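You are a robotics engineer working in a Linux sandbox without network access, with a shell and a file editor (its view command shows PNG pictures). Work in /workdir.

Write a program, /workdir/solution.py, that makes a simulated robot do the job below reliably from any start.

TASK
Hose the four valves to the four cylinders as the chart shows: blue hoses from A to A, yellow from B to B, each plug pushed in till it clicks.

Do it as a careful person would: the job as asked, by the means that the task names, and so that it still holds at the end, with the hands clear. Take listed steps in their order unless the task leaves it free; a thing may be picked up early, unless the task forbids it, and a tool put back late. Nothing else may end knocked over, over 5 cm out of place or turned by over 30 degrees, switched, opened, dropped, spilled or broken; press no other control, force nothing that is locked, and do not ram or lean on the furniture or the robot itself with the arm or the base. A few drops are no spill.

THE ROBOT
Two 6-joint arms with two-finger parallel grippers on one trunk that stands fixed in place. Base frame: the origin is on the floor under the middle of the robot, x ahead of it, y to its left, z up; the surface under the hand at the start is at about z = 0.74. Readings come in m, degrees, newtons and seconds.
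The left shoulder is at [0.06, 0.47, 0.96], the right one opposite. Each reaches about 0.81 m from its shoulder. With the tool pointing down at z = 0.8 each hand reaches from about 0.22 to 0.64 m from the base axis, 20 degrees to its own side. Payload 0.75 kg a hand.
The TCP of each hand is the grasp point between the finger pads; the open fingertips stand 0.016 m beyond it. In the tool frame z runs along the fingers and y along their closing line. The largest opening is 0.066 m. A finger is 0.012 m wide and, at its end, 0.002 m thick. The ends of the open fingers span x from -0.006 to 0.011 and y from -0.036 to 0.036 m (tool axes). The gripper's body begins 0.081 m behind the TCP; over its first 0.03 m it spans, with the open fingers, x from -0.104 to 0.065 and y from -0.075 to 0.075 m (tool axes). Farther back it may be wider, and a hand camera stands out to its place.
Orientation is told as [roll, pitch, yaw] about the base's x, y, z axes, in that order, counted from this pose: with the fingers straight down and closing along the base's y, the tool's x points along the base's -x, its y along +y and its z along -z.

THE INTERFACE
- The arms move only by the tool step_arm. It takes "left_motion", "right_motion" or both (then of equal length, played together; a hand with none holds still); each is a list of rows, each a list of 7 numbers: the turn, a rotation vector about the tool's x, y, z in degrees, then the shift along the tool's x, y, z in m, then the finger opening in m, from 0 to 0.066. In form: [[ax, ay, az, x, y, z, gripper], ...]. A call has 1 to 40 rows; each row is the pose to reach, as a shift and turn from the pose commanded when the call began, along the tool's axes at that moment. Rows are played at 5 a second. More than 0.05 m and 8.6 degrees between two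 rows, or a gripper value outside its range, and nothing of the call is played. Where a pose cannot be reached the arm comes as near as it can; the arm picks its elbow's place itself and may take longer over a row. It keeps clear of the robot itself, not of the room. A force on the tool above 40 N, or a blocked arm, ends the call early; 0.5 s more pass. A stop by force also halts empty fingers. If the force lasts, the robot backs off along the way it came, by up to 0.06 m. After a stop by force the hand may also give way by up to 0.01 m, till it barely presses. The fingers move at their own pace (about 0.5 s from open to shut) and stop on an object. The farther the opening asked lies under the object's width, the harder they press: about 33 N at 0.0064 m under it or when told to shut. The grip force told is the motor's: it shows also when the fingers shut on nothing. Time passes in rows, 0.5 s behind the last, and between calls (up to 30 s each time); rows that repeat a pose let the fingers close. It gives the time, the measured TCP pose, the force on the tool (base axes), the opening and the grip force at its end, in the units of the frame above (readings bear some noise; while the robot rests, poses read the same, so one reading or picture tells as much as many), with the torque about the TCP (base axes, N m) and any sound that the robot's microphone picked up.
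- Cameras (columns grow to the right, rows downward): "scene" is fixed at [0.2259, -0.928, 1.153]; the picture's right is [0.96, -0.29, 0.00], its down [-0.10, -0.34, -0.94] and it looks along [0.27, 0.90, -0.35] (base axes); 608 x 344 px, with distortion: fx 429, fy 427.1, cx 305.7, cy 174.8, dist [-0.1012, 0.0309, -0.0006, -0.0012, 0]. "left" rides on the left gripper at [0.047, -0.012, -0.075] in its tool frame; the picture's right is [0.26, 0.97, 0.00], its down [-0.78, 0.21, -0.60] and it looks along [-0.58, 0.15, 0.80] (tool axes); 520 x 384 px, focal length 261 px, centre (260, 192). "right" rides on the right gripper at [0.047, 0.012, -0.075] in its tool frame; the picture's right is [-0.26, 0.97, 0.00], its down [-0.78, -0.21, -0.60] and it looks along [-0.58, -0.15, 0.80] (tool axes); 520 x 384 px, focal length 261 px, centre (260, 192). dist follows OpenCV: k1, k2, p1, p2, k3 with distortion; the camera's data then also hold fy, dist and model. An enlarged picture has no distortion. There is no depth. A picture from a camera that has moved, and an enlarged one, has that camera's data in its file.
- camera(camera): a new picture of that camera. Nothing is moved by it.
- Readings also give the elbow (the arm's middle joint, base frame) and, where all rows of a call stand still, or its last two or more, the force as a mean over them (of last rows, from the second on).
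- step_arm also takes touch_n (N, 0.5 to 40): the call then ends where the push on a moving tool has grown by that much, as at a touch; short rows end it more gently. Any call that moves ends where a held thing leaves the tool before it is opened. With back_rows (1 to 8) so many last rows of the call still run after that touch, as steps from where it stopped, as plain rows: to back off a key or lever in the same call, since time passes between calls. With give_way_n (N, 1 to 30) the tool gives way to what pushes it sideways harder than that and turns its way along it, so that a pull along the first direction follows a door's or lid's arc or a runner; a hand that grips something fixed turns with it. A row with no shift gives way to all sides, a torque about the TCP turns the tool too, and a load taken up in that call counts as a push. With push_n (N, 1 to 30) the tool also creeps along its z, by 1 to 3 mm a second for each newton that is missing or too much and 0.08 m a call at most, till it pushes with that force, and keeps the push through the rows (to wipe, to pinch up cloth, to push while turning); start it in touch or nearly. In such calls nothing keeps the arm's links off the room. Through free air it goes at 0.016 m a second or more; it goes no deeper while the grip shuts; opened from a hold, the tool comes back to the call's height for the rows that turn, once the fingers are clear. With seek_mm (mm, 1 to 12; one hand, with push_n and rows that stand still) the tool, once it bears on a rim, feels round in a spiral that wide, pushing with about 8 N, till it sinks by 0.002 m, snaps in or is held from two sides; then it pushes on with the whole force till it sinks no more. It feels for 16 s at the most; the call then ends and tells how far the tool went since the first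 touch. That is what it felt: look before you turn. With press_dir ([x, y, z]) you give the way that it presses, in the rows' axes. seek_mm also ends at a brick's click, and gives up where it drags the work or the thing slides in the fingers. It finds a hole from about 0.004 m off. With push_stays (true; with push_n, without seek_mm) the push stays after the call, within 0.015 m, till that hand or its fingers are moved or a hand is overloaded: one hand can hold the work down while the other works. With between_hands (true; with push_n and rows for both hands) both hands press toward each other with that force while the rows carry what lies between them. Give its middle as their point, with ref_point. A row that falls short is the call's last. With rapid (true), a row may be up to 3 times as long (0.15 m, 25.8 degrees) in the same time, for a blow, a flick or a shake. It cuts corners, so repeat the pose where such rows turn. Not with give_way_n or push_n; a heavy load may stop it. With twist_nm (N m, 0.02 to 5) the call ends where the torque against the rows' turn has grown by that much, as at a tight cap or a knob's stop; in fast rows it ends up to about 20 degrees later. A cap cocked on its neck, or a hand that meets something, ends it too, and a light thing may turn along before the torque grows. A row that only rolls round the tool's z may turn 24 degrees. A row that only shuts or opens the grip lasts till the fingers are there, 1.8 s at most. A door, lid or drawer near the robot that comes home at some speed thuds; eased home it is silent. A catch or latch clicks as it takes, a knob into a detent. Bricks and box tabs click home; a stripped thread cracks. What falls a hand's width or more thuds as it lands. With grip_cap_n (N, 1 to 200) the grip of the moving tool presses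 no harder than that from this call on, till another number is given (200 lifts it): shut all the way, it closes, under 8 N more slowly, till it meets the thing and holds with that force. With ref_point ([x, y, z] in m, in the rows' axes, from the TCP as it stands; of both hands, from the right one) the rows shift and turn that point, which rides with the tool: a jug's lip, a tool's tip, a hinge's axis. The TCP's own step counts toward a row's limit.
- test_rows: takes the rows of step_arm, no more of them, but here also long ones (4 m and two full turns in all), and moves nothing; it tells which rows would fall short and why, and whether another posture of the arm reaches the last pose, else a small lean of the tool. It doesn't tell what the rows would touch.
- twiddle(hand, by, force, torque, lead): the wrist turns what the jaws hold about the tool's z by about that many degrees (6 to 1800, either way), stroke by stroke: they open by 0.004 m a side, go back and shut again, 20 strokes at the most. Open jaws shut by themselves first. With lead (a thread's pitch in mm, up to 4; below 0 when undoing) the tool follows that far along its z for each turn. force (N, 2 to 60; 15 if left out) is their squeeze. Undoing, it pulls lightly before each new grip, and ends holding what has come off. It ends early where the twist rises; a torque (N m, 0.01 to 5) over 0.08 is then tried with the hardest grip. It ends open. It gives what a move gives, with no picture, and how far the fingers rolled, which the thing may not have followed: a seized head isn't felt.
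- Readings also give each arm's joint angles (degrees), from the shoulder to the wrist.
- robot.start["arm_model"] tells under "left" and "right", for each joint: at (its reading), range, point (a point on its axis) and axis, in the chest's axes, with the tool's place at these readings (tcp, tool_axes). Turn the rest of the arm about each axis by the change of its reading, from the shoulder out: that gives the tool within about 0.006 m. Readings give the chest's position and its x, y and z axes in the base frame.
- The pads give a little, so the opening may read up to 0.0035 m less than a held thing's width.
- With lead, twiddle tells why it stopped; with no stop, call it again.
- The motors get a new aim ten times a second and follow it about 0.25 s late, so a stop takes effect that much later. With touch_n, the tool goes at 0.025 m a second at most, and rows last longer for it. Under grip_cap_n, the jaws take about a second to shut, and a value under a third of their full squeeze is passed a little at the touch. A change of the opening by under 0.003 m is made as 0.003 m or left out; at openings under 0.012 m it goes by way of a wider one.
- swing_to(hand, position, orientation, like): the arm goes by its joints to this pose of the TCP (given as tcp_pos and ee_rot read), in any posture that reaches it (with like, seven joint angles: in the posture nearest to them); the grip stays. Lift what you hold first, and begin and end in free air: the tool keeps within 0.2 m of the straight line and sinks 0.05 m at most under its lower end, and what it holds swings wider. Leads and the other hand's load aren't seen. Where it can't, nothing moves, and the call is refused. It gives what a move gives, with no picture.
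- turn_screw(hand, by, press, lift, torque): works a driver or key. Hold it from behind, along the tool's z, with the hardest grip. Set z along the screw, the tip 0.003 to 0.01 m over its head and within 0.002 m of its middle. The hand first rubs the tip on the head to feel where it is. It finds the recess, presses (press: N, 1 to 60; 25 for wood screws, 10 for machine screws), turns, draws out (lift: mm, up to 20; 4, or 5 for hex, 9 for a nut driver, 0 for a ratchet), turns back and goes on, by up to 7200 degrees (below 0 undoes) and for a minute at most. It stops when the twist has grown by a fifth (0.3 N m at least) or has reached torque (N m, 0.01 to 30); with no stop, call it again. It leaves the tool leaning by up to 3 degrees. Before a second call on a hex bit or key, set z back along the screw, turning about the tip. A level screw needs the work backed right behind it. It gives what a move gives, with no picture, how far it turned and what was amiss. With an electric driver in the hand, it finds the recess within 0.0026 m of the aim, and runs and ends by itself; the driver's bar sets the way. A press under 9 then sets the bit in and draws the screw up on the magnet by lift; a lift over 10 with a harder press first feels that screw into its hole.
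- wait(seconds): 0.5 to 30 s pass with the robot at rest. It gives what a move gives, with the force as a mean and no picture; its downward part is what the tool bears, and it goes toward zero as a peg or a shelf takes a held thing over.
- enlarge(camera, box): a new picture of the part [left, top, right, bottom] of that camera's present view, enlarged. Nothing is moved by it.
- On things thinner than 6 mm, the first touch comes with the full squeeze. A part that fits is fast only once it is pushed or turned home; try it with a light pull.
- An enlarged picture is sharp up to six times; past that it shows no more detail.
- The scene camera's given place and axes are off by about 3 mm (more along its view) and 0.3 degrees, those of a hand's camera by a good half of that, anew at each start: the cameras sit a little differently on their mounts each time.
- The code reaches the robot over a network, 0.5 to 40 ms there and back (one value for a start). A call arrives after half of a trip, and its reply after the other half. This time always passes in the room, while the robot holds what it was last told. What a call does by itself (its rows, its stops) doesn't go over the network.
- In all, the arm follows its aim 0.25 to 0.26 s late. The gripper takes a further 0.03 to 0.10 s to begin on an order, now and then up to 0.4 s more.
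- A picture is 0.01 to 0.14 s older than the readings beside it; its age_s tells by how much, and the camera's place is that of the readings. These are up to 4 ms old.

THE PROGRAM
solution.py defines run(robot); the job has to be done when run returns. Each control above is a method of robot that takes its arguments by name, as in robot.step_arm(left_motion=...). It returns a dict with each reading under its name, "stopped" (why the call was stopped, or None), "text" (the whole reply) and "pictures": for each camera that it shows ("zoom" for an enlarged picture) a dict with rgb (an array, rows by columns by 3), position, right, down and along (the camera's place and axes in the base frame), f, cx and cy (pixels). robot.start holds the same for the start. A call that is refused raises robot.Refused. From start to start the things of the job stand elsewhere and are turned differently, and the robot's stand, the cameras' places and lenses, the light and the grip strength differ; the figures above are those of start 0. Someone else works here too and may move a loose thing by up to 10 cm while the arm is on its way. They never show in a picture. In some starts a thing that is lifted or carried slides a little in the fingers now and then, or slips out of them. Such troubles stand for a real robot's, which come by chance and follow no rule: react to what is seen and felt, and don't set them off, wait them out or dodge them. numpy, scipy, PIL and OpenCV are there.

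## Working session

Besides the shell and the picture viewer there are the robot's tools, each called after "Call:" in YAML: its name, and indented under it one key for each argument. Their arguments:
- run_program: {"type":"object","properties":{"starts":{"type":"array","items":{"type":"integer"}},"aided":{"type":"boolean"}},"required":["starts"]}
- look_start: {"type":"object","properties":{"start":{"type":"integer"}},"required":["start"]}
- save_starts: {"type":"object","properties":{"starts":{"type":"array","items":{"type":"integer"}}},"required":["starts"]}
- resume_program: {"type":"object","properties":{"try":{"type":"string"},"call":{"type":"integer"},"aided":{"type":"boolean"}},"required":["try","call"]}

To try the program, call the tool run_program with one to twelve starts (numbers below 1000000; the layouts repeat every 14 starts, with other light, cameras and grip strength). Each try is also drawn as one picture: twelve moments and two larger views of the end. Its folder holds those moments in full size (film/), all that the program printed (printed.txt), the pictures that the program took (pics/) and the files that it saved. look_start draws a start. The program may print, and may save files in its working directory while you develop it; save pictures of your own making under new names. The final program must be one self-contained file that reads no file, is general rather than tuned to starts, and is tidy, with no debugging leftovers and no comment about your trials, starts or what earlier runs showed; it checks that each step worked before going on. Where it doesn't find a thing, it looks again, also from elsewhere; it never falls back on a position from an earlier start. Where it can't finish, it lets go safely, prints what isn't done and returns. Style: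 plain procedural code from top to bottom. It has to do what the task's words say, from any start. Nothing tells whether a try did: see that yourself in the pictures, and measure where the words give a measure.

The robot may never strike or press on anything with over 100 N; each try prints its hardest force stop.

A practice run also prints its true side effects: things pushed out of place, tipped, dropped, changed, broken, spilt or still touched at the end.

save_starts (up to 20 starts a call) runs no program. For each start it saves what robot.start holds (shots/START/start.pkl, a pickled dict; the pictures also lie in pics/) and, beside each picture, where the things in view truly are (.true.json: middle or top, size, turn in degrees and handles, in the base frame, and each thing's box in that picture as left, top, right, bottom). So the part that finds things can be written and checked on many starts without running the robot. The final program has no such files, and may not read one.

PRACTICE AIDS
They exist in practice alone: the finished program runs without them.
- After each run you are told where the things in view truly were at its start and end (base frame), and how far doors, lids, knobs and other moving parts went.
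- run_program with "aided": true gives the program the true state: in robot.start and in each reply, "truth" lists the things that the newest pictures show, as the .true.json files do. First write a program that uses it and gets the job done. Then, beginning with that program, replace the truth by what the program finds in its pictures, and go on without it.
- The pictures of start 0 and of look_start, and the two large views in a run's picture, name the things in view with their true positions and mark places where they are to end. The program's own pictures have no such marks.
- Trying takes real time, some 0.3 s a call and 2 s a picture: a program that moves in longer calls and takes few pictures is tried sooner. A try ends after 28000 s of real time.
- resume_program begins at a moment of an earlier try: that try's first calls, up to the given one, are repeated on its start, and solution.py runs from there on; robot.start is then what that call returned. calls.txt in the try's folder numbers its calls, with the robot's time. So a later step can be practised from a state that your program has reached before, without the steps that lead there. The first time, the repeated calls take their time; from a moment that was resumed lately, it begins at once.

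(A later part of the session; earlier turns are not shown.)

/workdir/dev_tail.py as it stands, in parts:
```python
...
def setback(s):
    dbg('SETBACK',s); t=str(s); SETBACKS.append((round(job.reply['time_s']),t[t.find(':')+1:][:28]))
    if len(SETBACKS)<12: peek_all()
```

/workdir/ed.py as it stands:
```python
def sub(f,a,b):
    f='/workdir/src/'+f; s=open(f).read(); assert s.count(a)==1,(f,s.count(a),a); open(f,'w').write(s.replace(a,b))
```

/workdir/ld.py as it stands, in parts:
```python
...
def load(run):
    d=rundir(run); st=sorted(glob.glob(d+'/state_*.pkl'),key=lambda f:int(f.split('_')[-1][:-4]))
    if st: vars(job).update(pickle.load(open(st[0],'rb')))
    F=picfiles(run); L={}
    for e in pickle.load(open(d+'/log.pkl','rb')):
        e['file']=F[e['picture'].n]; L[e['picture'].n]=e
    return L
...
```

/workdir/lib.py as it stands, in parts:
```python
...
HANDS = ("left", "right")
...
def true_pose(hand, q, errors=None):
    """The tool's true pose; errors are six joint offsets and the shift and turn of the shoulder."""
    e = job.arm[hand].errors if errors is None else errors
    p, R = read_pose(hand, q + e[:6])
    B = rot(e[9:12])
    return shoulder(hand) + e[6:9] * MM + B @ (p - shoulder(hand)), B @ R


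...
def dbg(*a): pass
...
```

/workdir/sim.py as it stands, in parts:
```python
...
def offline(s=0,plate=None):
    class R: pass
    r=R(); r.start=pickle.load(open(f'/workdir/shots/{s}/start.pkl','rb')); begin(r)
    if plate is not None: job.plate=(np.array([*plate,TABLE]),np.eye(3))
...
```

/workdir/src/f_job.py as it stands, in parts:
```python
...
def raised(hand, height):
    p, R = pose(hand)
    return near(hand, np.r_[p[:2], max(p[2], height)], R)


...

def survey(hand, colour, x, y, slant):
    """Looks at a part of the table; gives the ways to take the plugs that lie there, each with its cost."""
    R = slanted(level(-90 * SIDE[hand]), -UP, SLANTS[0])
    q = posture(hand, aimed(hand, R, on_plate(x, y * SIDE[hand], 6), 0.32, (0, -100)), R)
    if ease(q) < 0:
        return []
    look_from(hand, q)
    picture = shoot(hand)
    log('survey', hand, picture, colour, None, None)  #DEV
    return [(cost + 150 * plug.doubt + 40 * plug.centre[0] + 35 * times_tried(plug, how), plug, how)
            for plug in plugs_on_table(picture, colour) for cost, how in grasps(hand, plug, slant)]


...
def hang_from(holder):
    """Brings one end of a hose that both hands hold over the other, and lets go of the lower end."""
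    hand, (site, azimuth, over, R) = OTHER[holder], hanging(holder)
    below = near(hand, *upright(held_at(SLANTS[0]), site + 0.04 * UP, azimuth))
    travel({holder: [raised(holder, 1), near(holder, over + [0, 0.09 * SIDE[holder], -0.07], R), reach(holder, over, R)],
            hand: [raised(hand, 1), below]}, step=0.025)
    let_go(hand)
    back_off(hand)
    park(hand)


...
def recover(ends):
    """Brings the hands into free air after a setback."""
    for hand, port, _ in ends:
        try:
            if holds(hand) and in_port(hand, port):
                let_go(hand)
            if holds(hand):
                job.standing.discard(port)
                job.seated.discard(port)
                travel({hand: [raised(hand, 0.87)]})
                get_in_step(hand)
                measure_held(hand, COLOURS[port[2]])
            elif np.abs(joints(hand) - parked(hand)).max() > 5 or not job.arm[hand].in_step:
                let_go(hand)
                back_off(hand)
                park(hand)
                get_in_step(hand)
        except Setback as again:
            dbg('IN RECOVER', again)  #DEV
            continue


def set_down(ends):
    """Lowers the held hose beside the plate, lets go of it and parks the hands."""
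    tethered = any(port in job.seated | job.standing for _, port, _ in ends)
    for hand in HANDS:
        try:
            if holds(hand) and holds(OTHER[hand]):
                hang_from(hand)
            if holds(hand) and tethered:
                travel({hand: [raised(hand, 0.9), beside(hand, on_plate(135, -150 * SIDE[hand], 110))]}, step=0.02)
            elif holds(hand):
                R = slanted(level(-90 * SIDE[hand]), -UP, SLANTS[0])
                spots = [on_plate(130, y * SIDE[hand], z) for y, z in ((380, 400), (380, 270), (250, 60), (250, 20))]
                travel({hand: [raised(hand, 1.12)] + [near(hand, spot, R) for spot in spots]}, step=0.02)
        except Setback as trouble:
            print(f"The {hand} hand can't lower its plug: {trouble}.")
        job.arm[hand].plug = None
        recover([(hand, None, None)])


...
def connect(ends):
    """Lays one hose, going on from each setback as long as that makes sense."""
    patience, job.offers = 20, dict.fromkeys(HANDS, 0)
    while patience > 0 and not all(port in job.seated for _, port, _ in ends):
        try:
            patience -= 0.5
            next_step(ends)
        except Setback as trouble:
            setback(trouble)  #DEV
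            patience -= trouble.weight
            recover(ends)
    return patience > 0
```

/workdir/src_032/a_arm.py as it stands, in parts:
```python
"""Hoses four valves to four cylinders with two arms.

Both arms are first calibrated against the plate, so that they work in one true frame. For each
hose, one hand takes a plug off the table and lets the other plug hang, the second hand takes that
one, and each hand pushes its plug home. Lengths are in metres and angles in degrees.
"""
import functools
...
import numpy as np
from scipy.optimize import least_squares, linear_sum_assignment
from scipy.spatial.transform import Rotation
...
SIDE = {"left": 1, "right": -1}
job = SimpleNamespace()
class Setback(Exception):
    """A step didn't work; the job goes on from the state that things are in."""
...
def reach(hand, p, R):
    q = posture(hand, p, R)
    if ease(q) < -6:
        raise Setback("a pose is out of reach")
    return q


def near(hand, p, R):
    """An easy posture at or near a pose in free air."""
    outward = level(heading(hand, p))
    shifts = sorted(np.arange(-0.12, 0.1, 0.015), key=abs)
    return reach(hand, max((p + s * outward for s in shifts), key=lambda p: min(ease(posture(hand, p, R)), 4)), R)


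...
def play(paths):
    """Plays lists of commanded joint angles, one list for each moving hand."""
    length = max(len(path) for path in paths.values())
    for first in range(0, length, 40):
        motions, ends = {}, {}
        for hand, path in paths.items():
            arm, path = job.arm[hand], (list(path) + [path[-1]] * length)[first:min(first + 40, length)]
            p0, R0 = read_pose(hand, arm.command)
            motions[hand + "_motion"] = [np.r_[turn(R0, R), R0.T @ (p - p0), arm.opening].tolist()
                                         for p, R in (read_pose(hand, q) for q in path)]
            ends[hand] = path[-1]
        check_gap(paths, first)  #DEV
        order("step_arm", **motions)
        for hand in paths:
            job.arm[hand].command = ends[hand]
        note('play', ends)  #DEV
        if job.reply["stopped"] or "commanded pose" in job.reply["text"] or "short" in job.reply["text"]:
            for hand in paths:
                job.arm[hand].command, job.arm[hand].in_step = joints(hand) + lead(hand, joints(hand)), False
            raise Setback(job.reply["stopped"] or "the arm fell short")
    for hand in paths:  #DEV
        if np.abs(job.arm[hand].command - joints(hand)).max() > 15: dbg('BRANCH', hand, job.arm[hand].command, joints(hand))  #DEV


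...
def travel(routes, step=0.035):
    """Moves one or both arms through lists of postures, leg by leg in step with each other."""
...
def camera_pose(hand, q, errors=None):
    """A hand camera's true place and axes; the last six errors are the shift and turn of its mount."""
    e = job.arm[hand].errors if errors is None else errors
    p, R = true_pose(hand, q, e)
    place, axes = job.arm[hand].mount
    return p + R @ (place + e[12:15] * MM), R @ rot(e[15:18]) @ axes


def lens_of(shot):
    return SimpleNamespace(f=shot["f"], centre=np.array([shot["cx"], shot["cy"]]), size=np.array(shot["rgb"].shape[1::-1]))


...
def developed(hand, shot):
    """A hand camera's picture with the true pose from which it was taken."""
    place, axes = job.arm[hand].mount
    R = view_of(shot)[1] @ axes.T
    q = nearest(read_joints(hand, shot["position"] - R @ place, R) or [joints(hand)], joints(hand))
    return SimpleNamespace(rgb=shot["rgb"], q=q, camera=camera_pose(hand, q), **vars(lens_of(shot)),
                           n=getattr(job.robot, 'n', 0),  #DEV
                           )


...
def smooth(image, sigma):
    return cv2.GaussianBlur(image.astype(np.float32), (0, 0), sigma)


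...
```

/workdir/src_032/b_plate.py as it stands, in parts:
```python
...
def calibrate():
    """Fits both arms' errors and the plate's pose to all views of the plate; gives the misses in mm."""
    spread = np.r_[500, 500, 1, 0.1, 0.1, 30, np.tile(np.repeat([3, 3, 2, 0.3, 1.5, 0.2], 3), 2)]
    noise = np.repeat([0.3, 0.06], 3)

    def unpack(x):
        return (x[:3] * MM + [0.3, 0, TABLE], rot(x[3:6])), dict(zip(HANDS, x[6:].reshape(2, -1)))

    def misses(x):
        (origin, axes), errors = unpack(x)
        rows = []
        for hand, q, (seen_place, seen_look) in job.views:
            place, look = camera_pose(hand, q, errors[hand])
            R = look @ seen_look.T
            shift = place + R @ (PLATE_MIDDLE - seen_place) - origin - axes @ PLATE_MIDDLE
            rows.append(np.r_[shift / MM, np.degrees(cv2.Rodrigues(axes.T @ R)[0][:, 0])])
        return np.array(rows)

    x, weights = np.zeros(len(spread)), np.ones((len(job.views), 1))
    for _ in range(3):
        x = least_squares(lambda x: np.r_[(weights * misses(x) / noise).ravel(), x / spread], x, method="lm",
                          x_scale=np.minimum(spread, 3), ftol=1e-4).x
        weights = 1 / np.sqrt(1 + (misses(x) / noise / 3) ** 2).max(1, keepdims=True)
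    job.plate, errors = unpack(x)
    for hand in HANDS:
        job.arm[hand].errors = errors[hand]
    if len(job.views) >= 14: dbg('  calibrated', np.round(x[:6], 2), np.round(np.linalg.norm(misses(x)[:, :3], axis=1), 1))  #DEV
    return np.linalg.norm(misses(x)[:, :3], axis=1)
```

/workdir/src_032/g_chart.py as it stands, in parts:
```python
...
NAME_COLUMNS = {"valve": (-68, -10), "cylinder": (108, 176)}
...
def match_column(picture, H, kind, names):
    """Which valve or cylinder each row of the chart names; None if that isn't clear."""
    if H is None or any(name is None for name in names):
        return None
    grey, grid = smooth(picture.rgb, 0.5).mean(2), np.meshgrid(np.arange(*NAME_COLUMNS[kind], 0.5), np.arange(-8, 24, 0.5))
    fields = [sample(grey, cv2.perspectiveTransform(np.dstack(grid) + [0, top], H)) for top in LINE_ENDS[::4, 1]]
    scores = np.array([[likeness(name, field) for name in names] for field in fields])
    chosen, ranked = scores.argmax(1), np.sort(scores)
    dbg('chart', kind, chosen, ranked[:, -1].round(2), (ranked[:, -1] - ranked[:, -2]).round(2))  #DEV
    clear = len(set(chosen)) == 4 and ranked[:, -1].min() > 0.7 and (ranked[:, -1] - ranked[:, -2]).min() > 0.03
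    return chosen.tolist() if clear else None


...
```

```bash
cd /workdir && d=$(ls -d runs/*_start104 | tail -1); echo $d; grep -v "upright\|check\|push\| try \|hole" $d/dev.log | cut -c1-150; python3 ld.py 3 0.9 ${d#runs/}:survey ${d#runs/}:peek
```

```text
runs/037_start104
460 718.9 plan cost 2
460 718.9 HOSE (('left', ('cylinder', 2, 'B'), 48), ('right', ('valve', 3, 'B'), 48))
462 723.8   plug [ 0.408 -0.242  0.747] -148 0.38 0.28 0.27
462 723.8   plug [ 0.438 -0.234  0.747] -146 0.56 0.53 0.86
462 723.8   plug [ 0.462 -0.215  0.747] 30 0.76 1.0 -1.0
462 723.8   plug [ 0.468 -0.236  0.747] 7 0.85 0.99 1.0
464 733.9 pick right (1, 90, 0, 0) 0.9 0.78 [-0.5 -0.1 -1.7] [ 0.9911  0.1315 -0.021 ]
466 736.8 at plug [0.3 0.  2.2]
467 738.1 closed right 0.0114 ('slant 89', array([-0.6,  0. , -0.4]))
472 754.2 held right 0.88 [-0.2 -0.   1.2] [-0.  -1.2 -0.6] 0.011
477 756.6 hangs [5. 7. 0.] [4. 0.]
479 758.8   off [30.3 -0.1  0.2] 48
481 760.4   off [ 0.2 -1.1 -0.1] 48
482 761.8 closed left 0.011 ('slant 48', array([1.8, 0. , 0.1]))
483 761.8 held left 0.84 [-0.8  1.1  0.4] [ 0.  -0.1 -0. ] 0.011
484 768.2 ILL HELD ['right'] [('slant 89', array([-1.8, -0. , -0.6]))]
488 781.4 SETBACK forced
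491 782.3 held left 0.84 [ 0.2 -1.6 -0.7] [ 0.8  0.6 -1. ] 0.011
505 820.6   plug [0.419 0.265 0.746] -87 0.77 0.85 1.0
505 820.6   plug [0.449 0.439 0.747] 78 0.77 0.85 -1.0
507 823.6 pick left (1, 48, 0, 0) 0.88 0.77 [-0.8 -0.4 -0.9] [ 0.0454 -0.9989 -0.0111]
509 826.7 at plug [0.9 0.9 1. ]
510 828.0 closed left 0.011 ('slant 47', array([0.5, 0. , 0.9]))
514 839.8 held left 0.86 [ 0.2 -0.2 -1.2] [ 4.8  1.1 -6. ] 0.011
521 843.2 hangs [24.  4. 10.] [8. 8.]
523 845.9   off [28.2  0.5  5. ] 48
525 847.4   off [ 3.4 -0.4 -2. ] 48
527 848.4   off [ 0.2  1.  -1.3] 48
528 849.8 closed right 0.0106 ('slant 56', array([1.4, 0. , 1.6]))
529 849.8 held right 0.93 [ 1.6 -0.6 -1.1] [-6.  -1.5  7.4] 0.0106
530 856.4 plug_in left ('cylinder', 2, 'B') 11.666305886449505 -30 ('slant 55', array([ 1. , -0.2,  0.5]))
534 863.6 held left 0.84 [-0.   1.1  0.9] [ 0.2 -1.2 -0.3] 0.0106
545 875.6 held left 0.44 [-0.  -0.3 -1.1] [-0.1  0.3  0.2] 0.0106
545 875.6 SEAT ('cylinder', 2, 'B') snap [ 0.1 -0.1 10.7] False
548 883.7 plug_in right ('valve', 3, 'B') 0.4777629568739411 75 ('slant 47', array([ 4.1, -0.6,  1.7]))
552 889.6 held right 0.93 [ 0.6  0.4 -0.8] [-1.5  0.5  1.6] 0.0106
560 898.1 held right 0.72 [-2.4  0.  -3.1] [-2.1  0.2  2. ] 0.0106
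560 898.1 SEAT ('valve', 3, 'B') snap [ 0.1 -0.4 11.1] True
```

View /workdir/m.png

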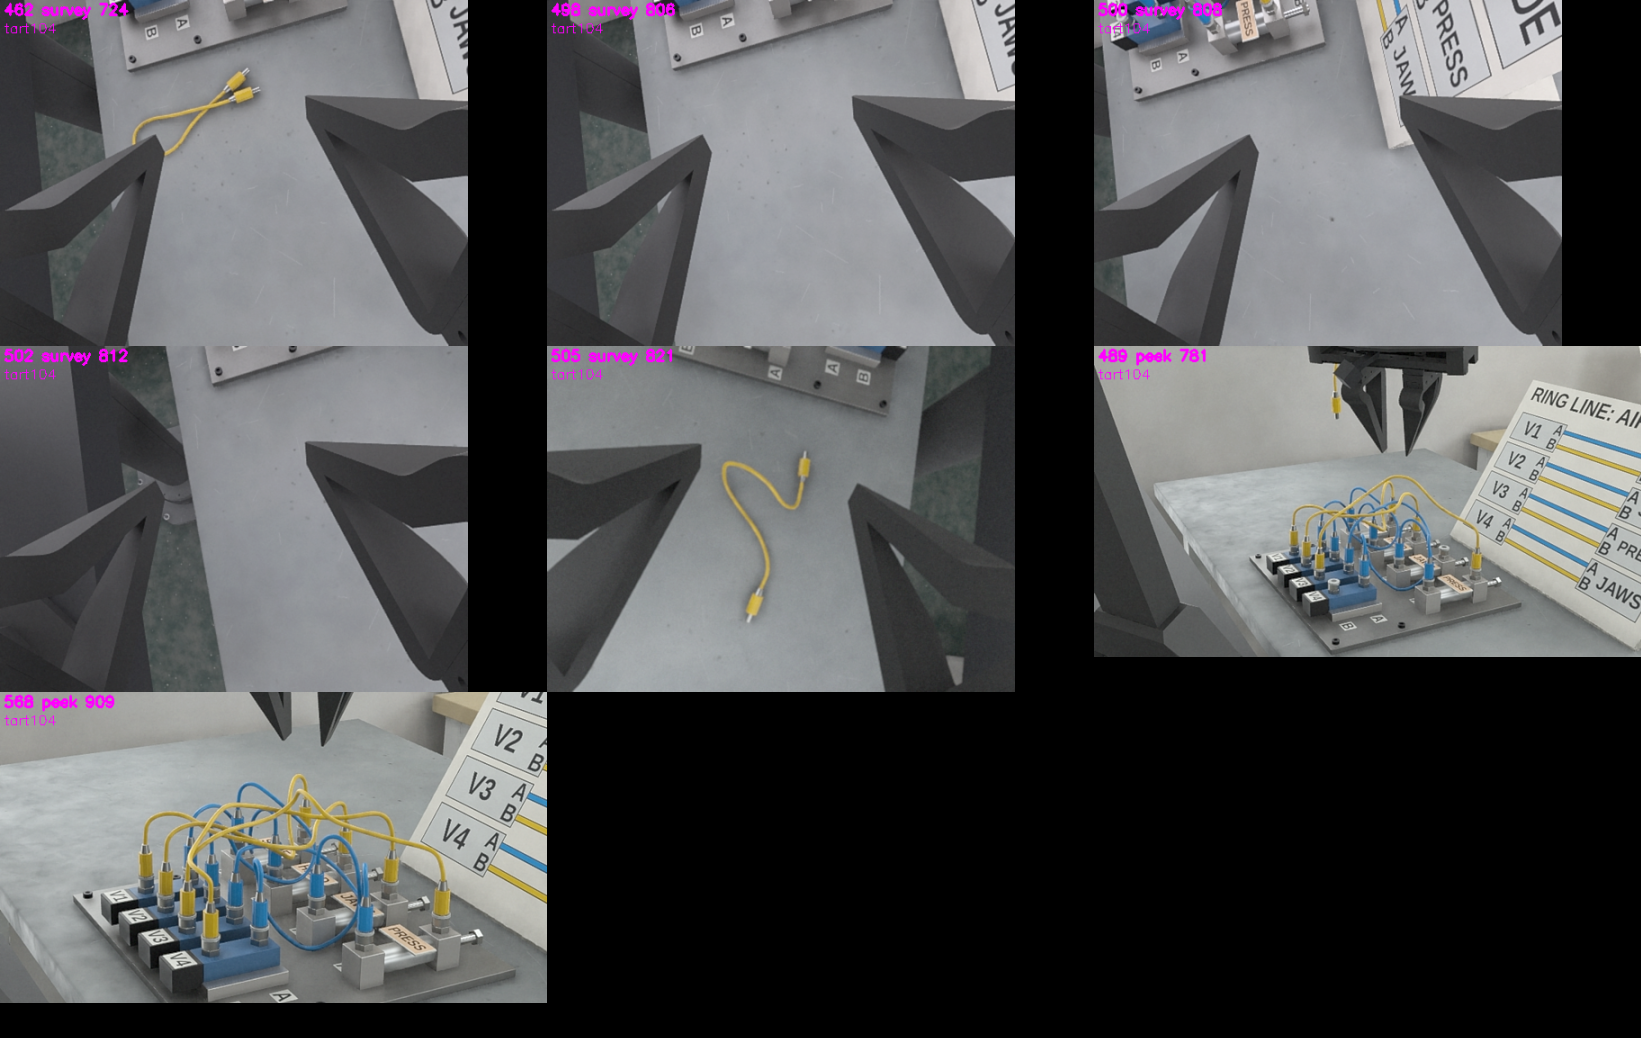

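```bash
cd /workdir; cp -r src src_037; for r in 034_start104 034_start108; do grep -B3 -A6 "TEXT.*left the tool" runs/$r/dev.log | cut -c1-150; echo; done; python3 - <<'EOF'
from ld import *
for run,n in (('034_start104',292),('034_start108',160),('032_start89',238)):
    N=pickle.load(open(f'runs/{run}/notes.pkl','rb')); offline(0); load(run)
    n=[int(l.split()[0]) for l in open(f'runs/{run}/dev.log') if 'TEXT' in l and 'left the tool' in l][0]
    for k in N:
        if k[0]=='play' and n-2<=k[5]<=n: print(run,k[5],k[1],{h[0]:(true_pose(h,k[3][h][0])[0].round(3).tolist(),k[3][h][3]) for h in HANDS})
EOF
```

```text
287 445.2 pick right (1, 48, 0, 0) 0.88 0.88 [-1.2  0.7 -0.7] [-0.0719  0.9964 -0.044 ]
289 448.3 at plug [0.5 0.1 1.7]
290 449.6 closed right 0.0114 ('slant 45', array([-0.1,  0. , -0.1]))
292 453.1 TEXT ['heard: thud', 'stopped in row 5 (right hand): the held thing left the tool; the commanded pose is now the measured one']
292 453.1 SETBACK stopped in row 5 (right hand): the held thing left the tool; the commanded pose is now the measured one
303 470.3   plug [ 0.371 -0.292  0.747] 109 0.61 0.51 -0.13
303 470.3   plug [ 0.372 -0.204  0.746] 97 0.64 0.86 -0.96
303 470.3   plug [ 0.373 -0.322  0.747] -86 0.56 0.84 0.99
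303 470.3   plug [ 0.405 -0.294  0.746] 91 0.74 0.78 -1.0
303 470.3   plug [ 0.402 -0.324  0.747] -88 0.51 0.62 0.85

157 246.8 pick left (1, 48, 0, 0) 0.88 0.78 [ 0.5 -0.8 -0.7] [ 0.1208 -0.9926 -0.0098]
159 249.9 at plug [ 0.2 -0.2  0.9]
160 251.2 closed left 0.0115 ('slant 47', array([ 0.6,  0. , -0.3]))
162 255.0 TEXT ['heard: thud', 'stopped in row 6 (left hand): the held thing left the tool; the commanded pose is now the measured one']
162 255.0 SETBACK stopped in row 6 (left hand): the held thing left the tool; the commanded pose is now the measured one
173 272.6   plug [0.441 0.262 0.747] -65 0.84 0.81 1.0
173 272.6   plug [0.477 0.285 0.747] -64 0.79 0.81 1.0
173 272.6   plug [0.535 0.293 0.747] -98 0.82 0.8 0.79
173 272.6   plug [0.578 0.287 0.747] -98 0.78 0.85 1.0
175 276.6 pick left (1, 48, 0, 0) 0.87 0.81 [ 0.8 -1.1 -0.5] [ 0.4317 -0.9018 -0.0211]

034_start104 290 449.6 {'l': ([0.331, 0.281, 1.04], 0.0657), 'r': ([0.373, -0.243, 0.753], 0.0114)}
034_start104 291 451.1 {'l': ([0.331, 0.281, 1.04], 0.0657), 'r': ([0.37, -0.243, 0.811], 0.0114)}
034_start104 292 453.1 {'l': ([0.331, 0.281, 1.04], 0.0657), 'r': ([0.369, -0.242, 0.898], 0.0)}
034_start108 160 251.2 {'l': ([0.434, 0.294, 0.753], 0.0115), 'r': ([0.331, -0.279, 1.041], 0.0239)}
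034_start108 161 252.7 {'l': ([0.431, 0.294, 0.811], 0.0115), 'r': ([0.331, -0.279, 1.041], 0.0239)}
034_start108 162 255.0 {'l': ([0.428, 0.292, 0.924], 0.0), 'r': ([0.331, -0.28, 1.041], 0.066)}
032_start89 236 373.0 {'l': ([0.66, 0.242, 0.758], 0.0109), 'r': ([0.33, -0.281, 1.04], 0.024)}
032_start89 237 374.8 {'l': ([0.655, 0.241, 0.812], 0.0109), 'r': ([0.33, -0.281, 1.04], 0.024)}
032_start89 238 377.5 {'l': ([0.622, 0.237, 0.89], 0.0), 'r': ([0.331, -0.28, 1.04], 0.0659)}
```

```bash
cd /workdir && python3 - <<'EOF'
from ed import sub
sub('a_arm.py','''"""Hoses four valves to four cylinders with two arms.

Both arms are first calibrated against the plate, so that they work in one true frame. For each
hose, one hand takes a plug off the table and lets the other plug hang, the second hand takes that
one, and each hand pushes its plug home. Lengths are in metres and angles in degrees.
"""''','''"""Hoses four valves to four cylinders with two arms, as the chart behind them shows.

Both arms are first calibrated against the plate, so that they work in one true frame. The names on
the chart are then matched with the labels on the plate. For each hose, one hand takes a plug off the
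table and lets the other plug hang, the second hand takes that one, and each hand pushes its plug
home till it clicks. Lengths are in metres and angles in degrees.
"""''')
sub('a_arm.py','from scipy.optimize import least_squares, linear_sum_assignment','from scipy.optimize import least_squares')
sub('a_arm.py','''    return SimpleNamespace(rgb=shot["rgb"], q=q, camera=camera_pose(hand, q), **vars(lens_of(shot)),
                           n=getattr(job.robot, 'n', 0),  #DEV
                           )
''','''    return SimpleNamespace(rgb=shot["rgb"], q=q, camera=camera_pose(hand, q), **vars(lens_of(shot)), n=getattr(job.robot, 'n', 0))  #DEV
    return SimpleNamespace(rgb=shot["rgb"], q=q, camera=camera_pose(hand, q), **vars(lens_of(shot)))
''')
sub('f_job.py','''        except Setback as again:
            dbg('IN RECOVER', again)  #DEV
            continue
''','''        except Setback as trouble:
            dbg('IN RECOVER', trouble)  #DEV
            print(f"The {hand} hand didn't get clear: {trouble}.")
''')
sub('f_job.py','''            setback(trouble)  #DEV
            patience -= trouble.weight
''','''            setback(trouble)  #DEV
            print(f"Setback: {trouble}.")
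            patience -= trouble.weight
''')
sub('h_run.py','''            setback(trouble)  #DEV
''','''            setback(trouble)  #DEV
            print(f"Setback: {trouble}.")
''')
sub('a_arm.py','''            raise Setback(job.reply["stopped"] or "the arm fell short")''','''            raise Setback((job.reply["stopped"] or "the arm fell short").split(";")[0])''')
sub('b_plate.py','''    """Fits both arms' errors and the plate's pose to all views of the plate; gives the misses in mm."""''','''    """Fits both arms' errors and the plate's pose to all views of the plate."""''')
sub('b_plate.py','''    return np.linalg.norm(misses(x)[:, :3], axis=1)
''','')
EOF
cat > mkfinal.sh <<'EOF'
#!/bin/bash
cat src/[a-w]_*.py | grep -v '#DEV$' > final.py
python3 - <<'EOT'
import ast,re,collections
src=open('/workdir/final.py').read(); tree=ast.parse(src)
for i,l in enumerate(src.split('\n'),1):
    if len(l)>120: print('long',i,l.strip()[:60])
names=collections.Counter(n.id for n in ast.walk(tree) if isinstance(n,ast.Name) and isinstance(n.ctx,ast.Load))
import builtins
defined=set(dir(builtins))
for n in ast.walk(tree):
    if isinstance(n,(ast.FunctionDef,ast.ClassDef)): defined.add(n.name)
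    if isinstance(n,ast.Name) and isinstance(n.ctx,ast.Store): defined.add(n.id)
    if isinstance(n,ast.arg): defined.add(n.arg)
    if isinstance(n,ast.alias): defined.add(n.asname or n.name)
    if isinstance(n,ast.ExceptHandler) and n.name: defined.add(n.name)
print('undefined',[n for n in names if n not in defined])
print('unused',[n for n in defined-set(dir(builtins)) if not names[n] and n!='_'])
for f in ast.walk(tree):
    if isinstance(f,ast.FunctionDef):
        loads={n.id for n in ast.walk(f) if isinstance(n,ast.Name) and isinstance(n.ctx,ast.Load)}
        un=[a.arg for a in f.args.args if a.arg not in loads]+[n.id for n in ast.walk(f) if isinstance(n,ast.Name) and isinstance(n.ctx,ast.Store) and n.id not in loads and n.id!='_']
        if un: print('unused in',f.name,un)
print(len(src.split('\n')),'lines')
EOT
EOF
chmod +x mkfinal.sh; ./mkfinal.sh; grep -n "calibrate()" final.py
```

```text
long 365 return SimpleNamespace(f=shot["f"], centre=np.array([shot["c
long 1369 travel({holder: [raised(holder, 1), near(holder, over + [0, 
long 1664 grey, grid = smooth(picture.rgb, 0.5).mean(2), np.meshgrid(n
undefined []
unused ['run', '__init__']
1779 lines
627:def calibrate():
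935:                    calibrate()
945:                calibrate()
```

```bash
cd /workdir && python3 - <<'EOF'
from ed import sub
sub('a_arm.py','''    return SimpleNamespace(f=shot["f"], centre=np.array([shot["cx"], shot["cy"]]), size=np.array(shot["rgb"].shape[1::-1]))
''','''    centre, size = np.array([shot["cx"], shot["cy"]]), np.array(shot["rgb"].shape[1::-1])
    return SimpleNamespace(f=shot["f"], centre=centre, size=size)
''')
sub('f_job.py','''    travel({holder: [raised(holder, 1), near(holder, over + [0, 0.09 * SIDE[holder], -0.07], R), reach(holder, over, R)],
            hand: [raised(hand, 1), below]}, step=0.025)
''','''    halfway = near(holder, over + [0, 0.09 * SIDE[holder], -0.07], R)
    travel({holder: [raised(holder, 1), halfway, reach(holder, over, R)], hand: [raised(hand, 1), below]}, step=0.025)
''')
sub('g_chart.py','''    grey, grid = smooth(picture.rgb, 0.5).mean(2), np.meshgrid(np.arange(*NAME_COLUMNS[kind], 0.5), np.arange(-8, 24, 0.5))
''','''    grey = smooth(picture.rgb, 0.5).mean(2)
    grid = np.meshgrid(np.arange(*NAME_COLUMNS[kind], 0.5), np.arange(-8, 24, 0.5))
''')
sub('f_job.py','''def survey(hand, colour, x, y, slant):''','''def survey(hand, colour, x, y, slant):''')
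EOF
./mkfinal.sh; ./mk.sh tail.py
```

```text
undefined []
unused ['__init__', 'run']
1781 lines
```

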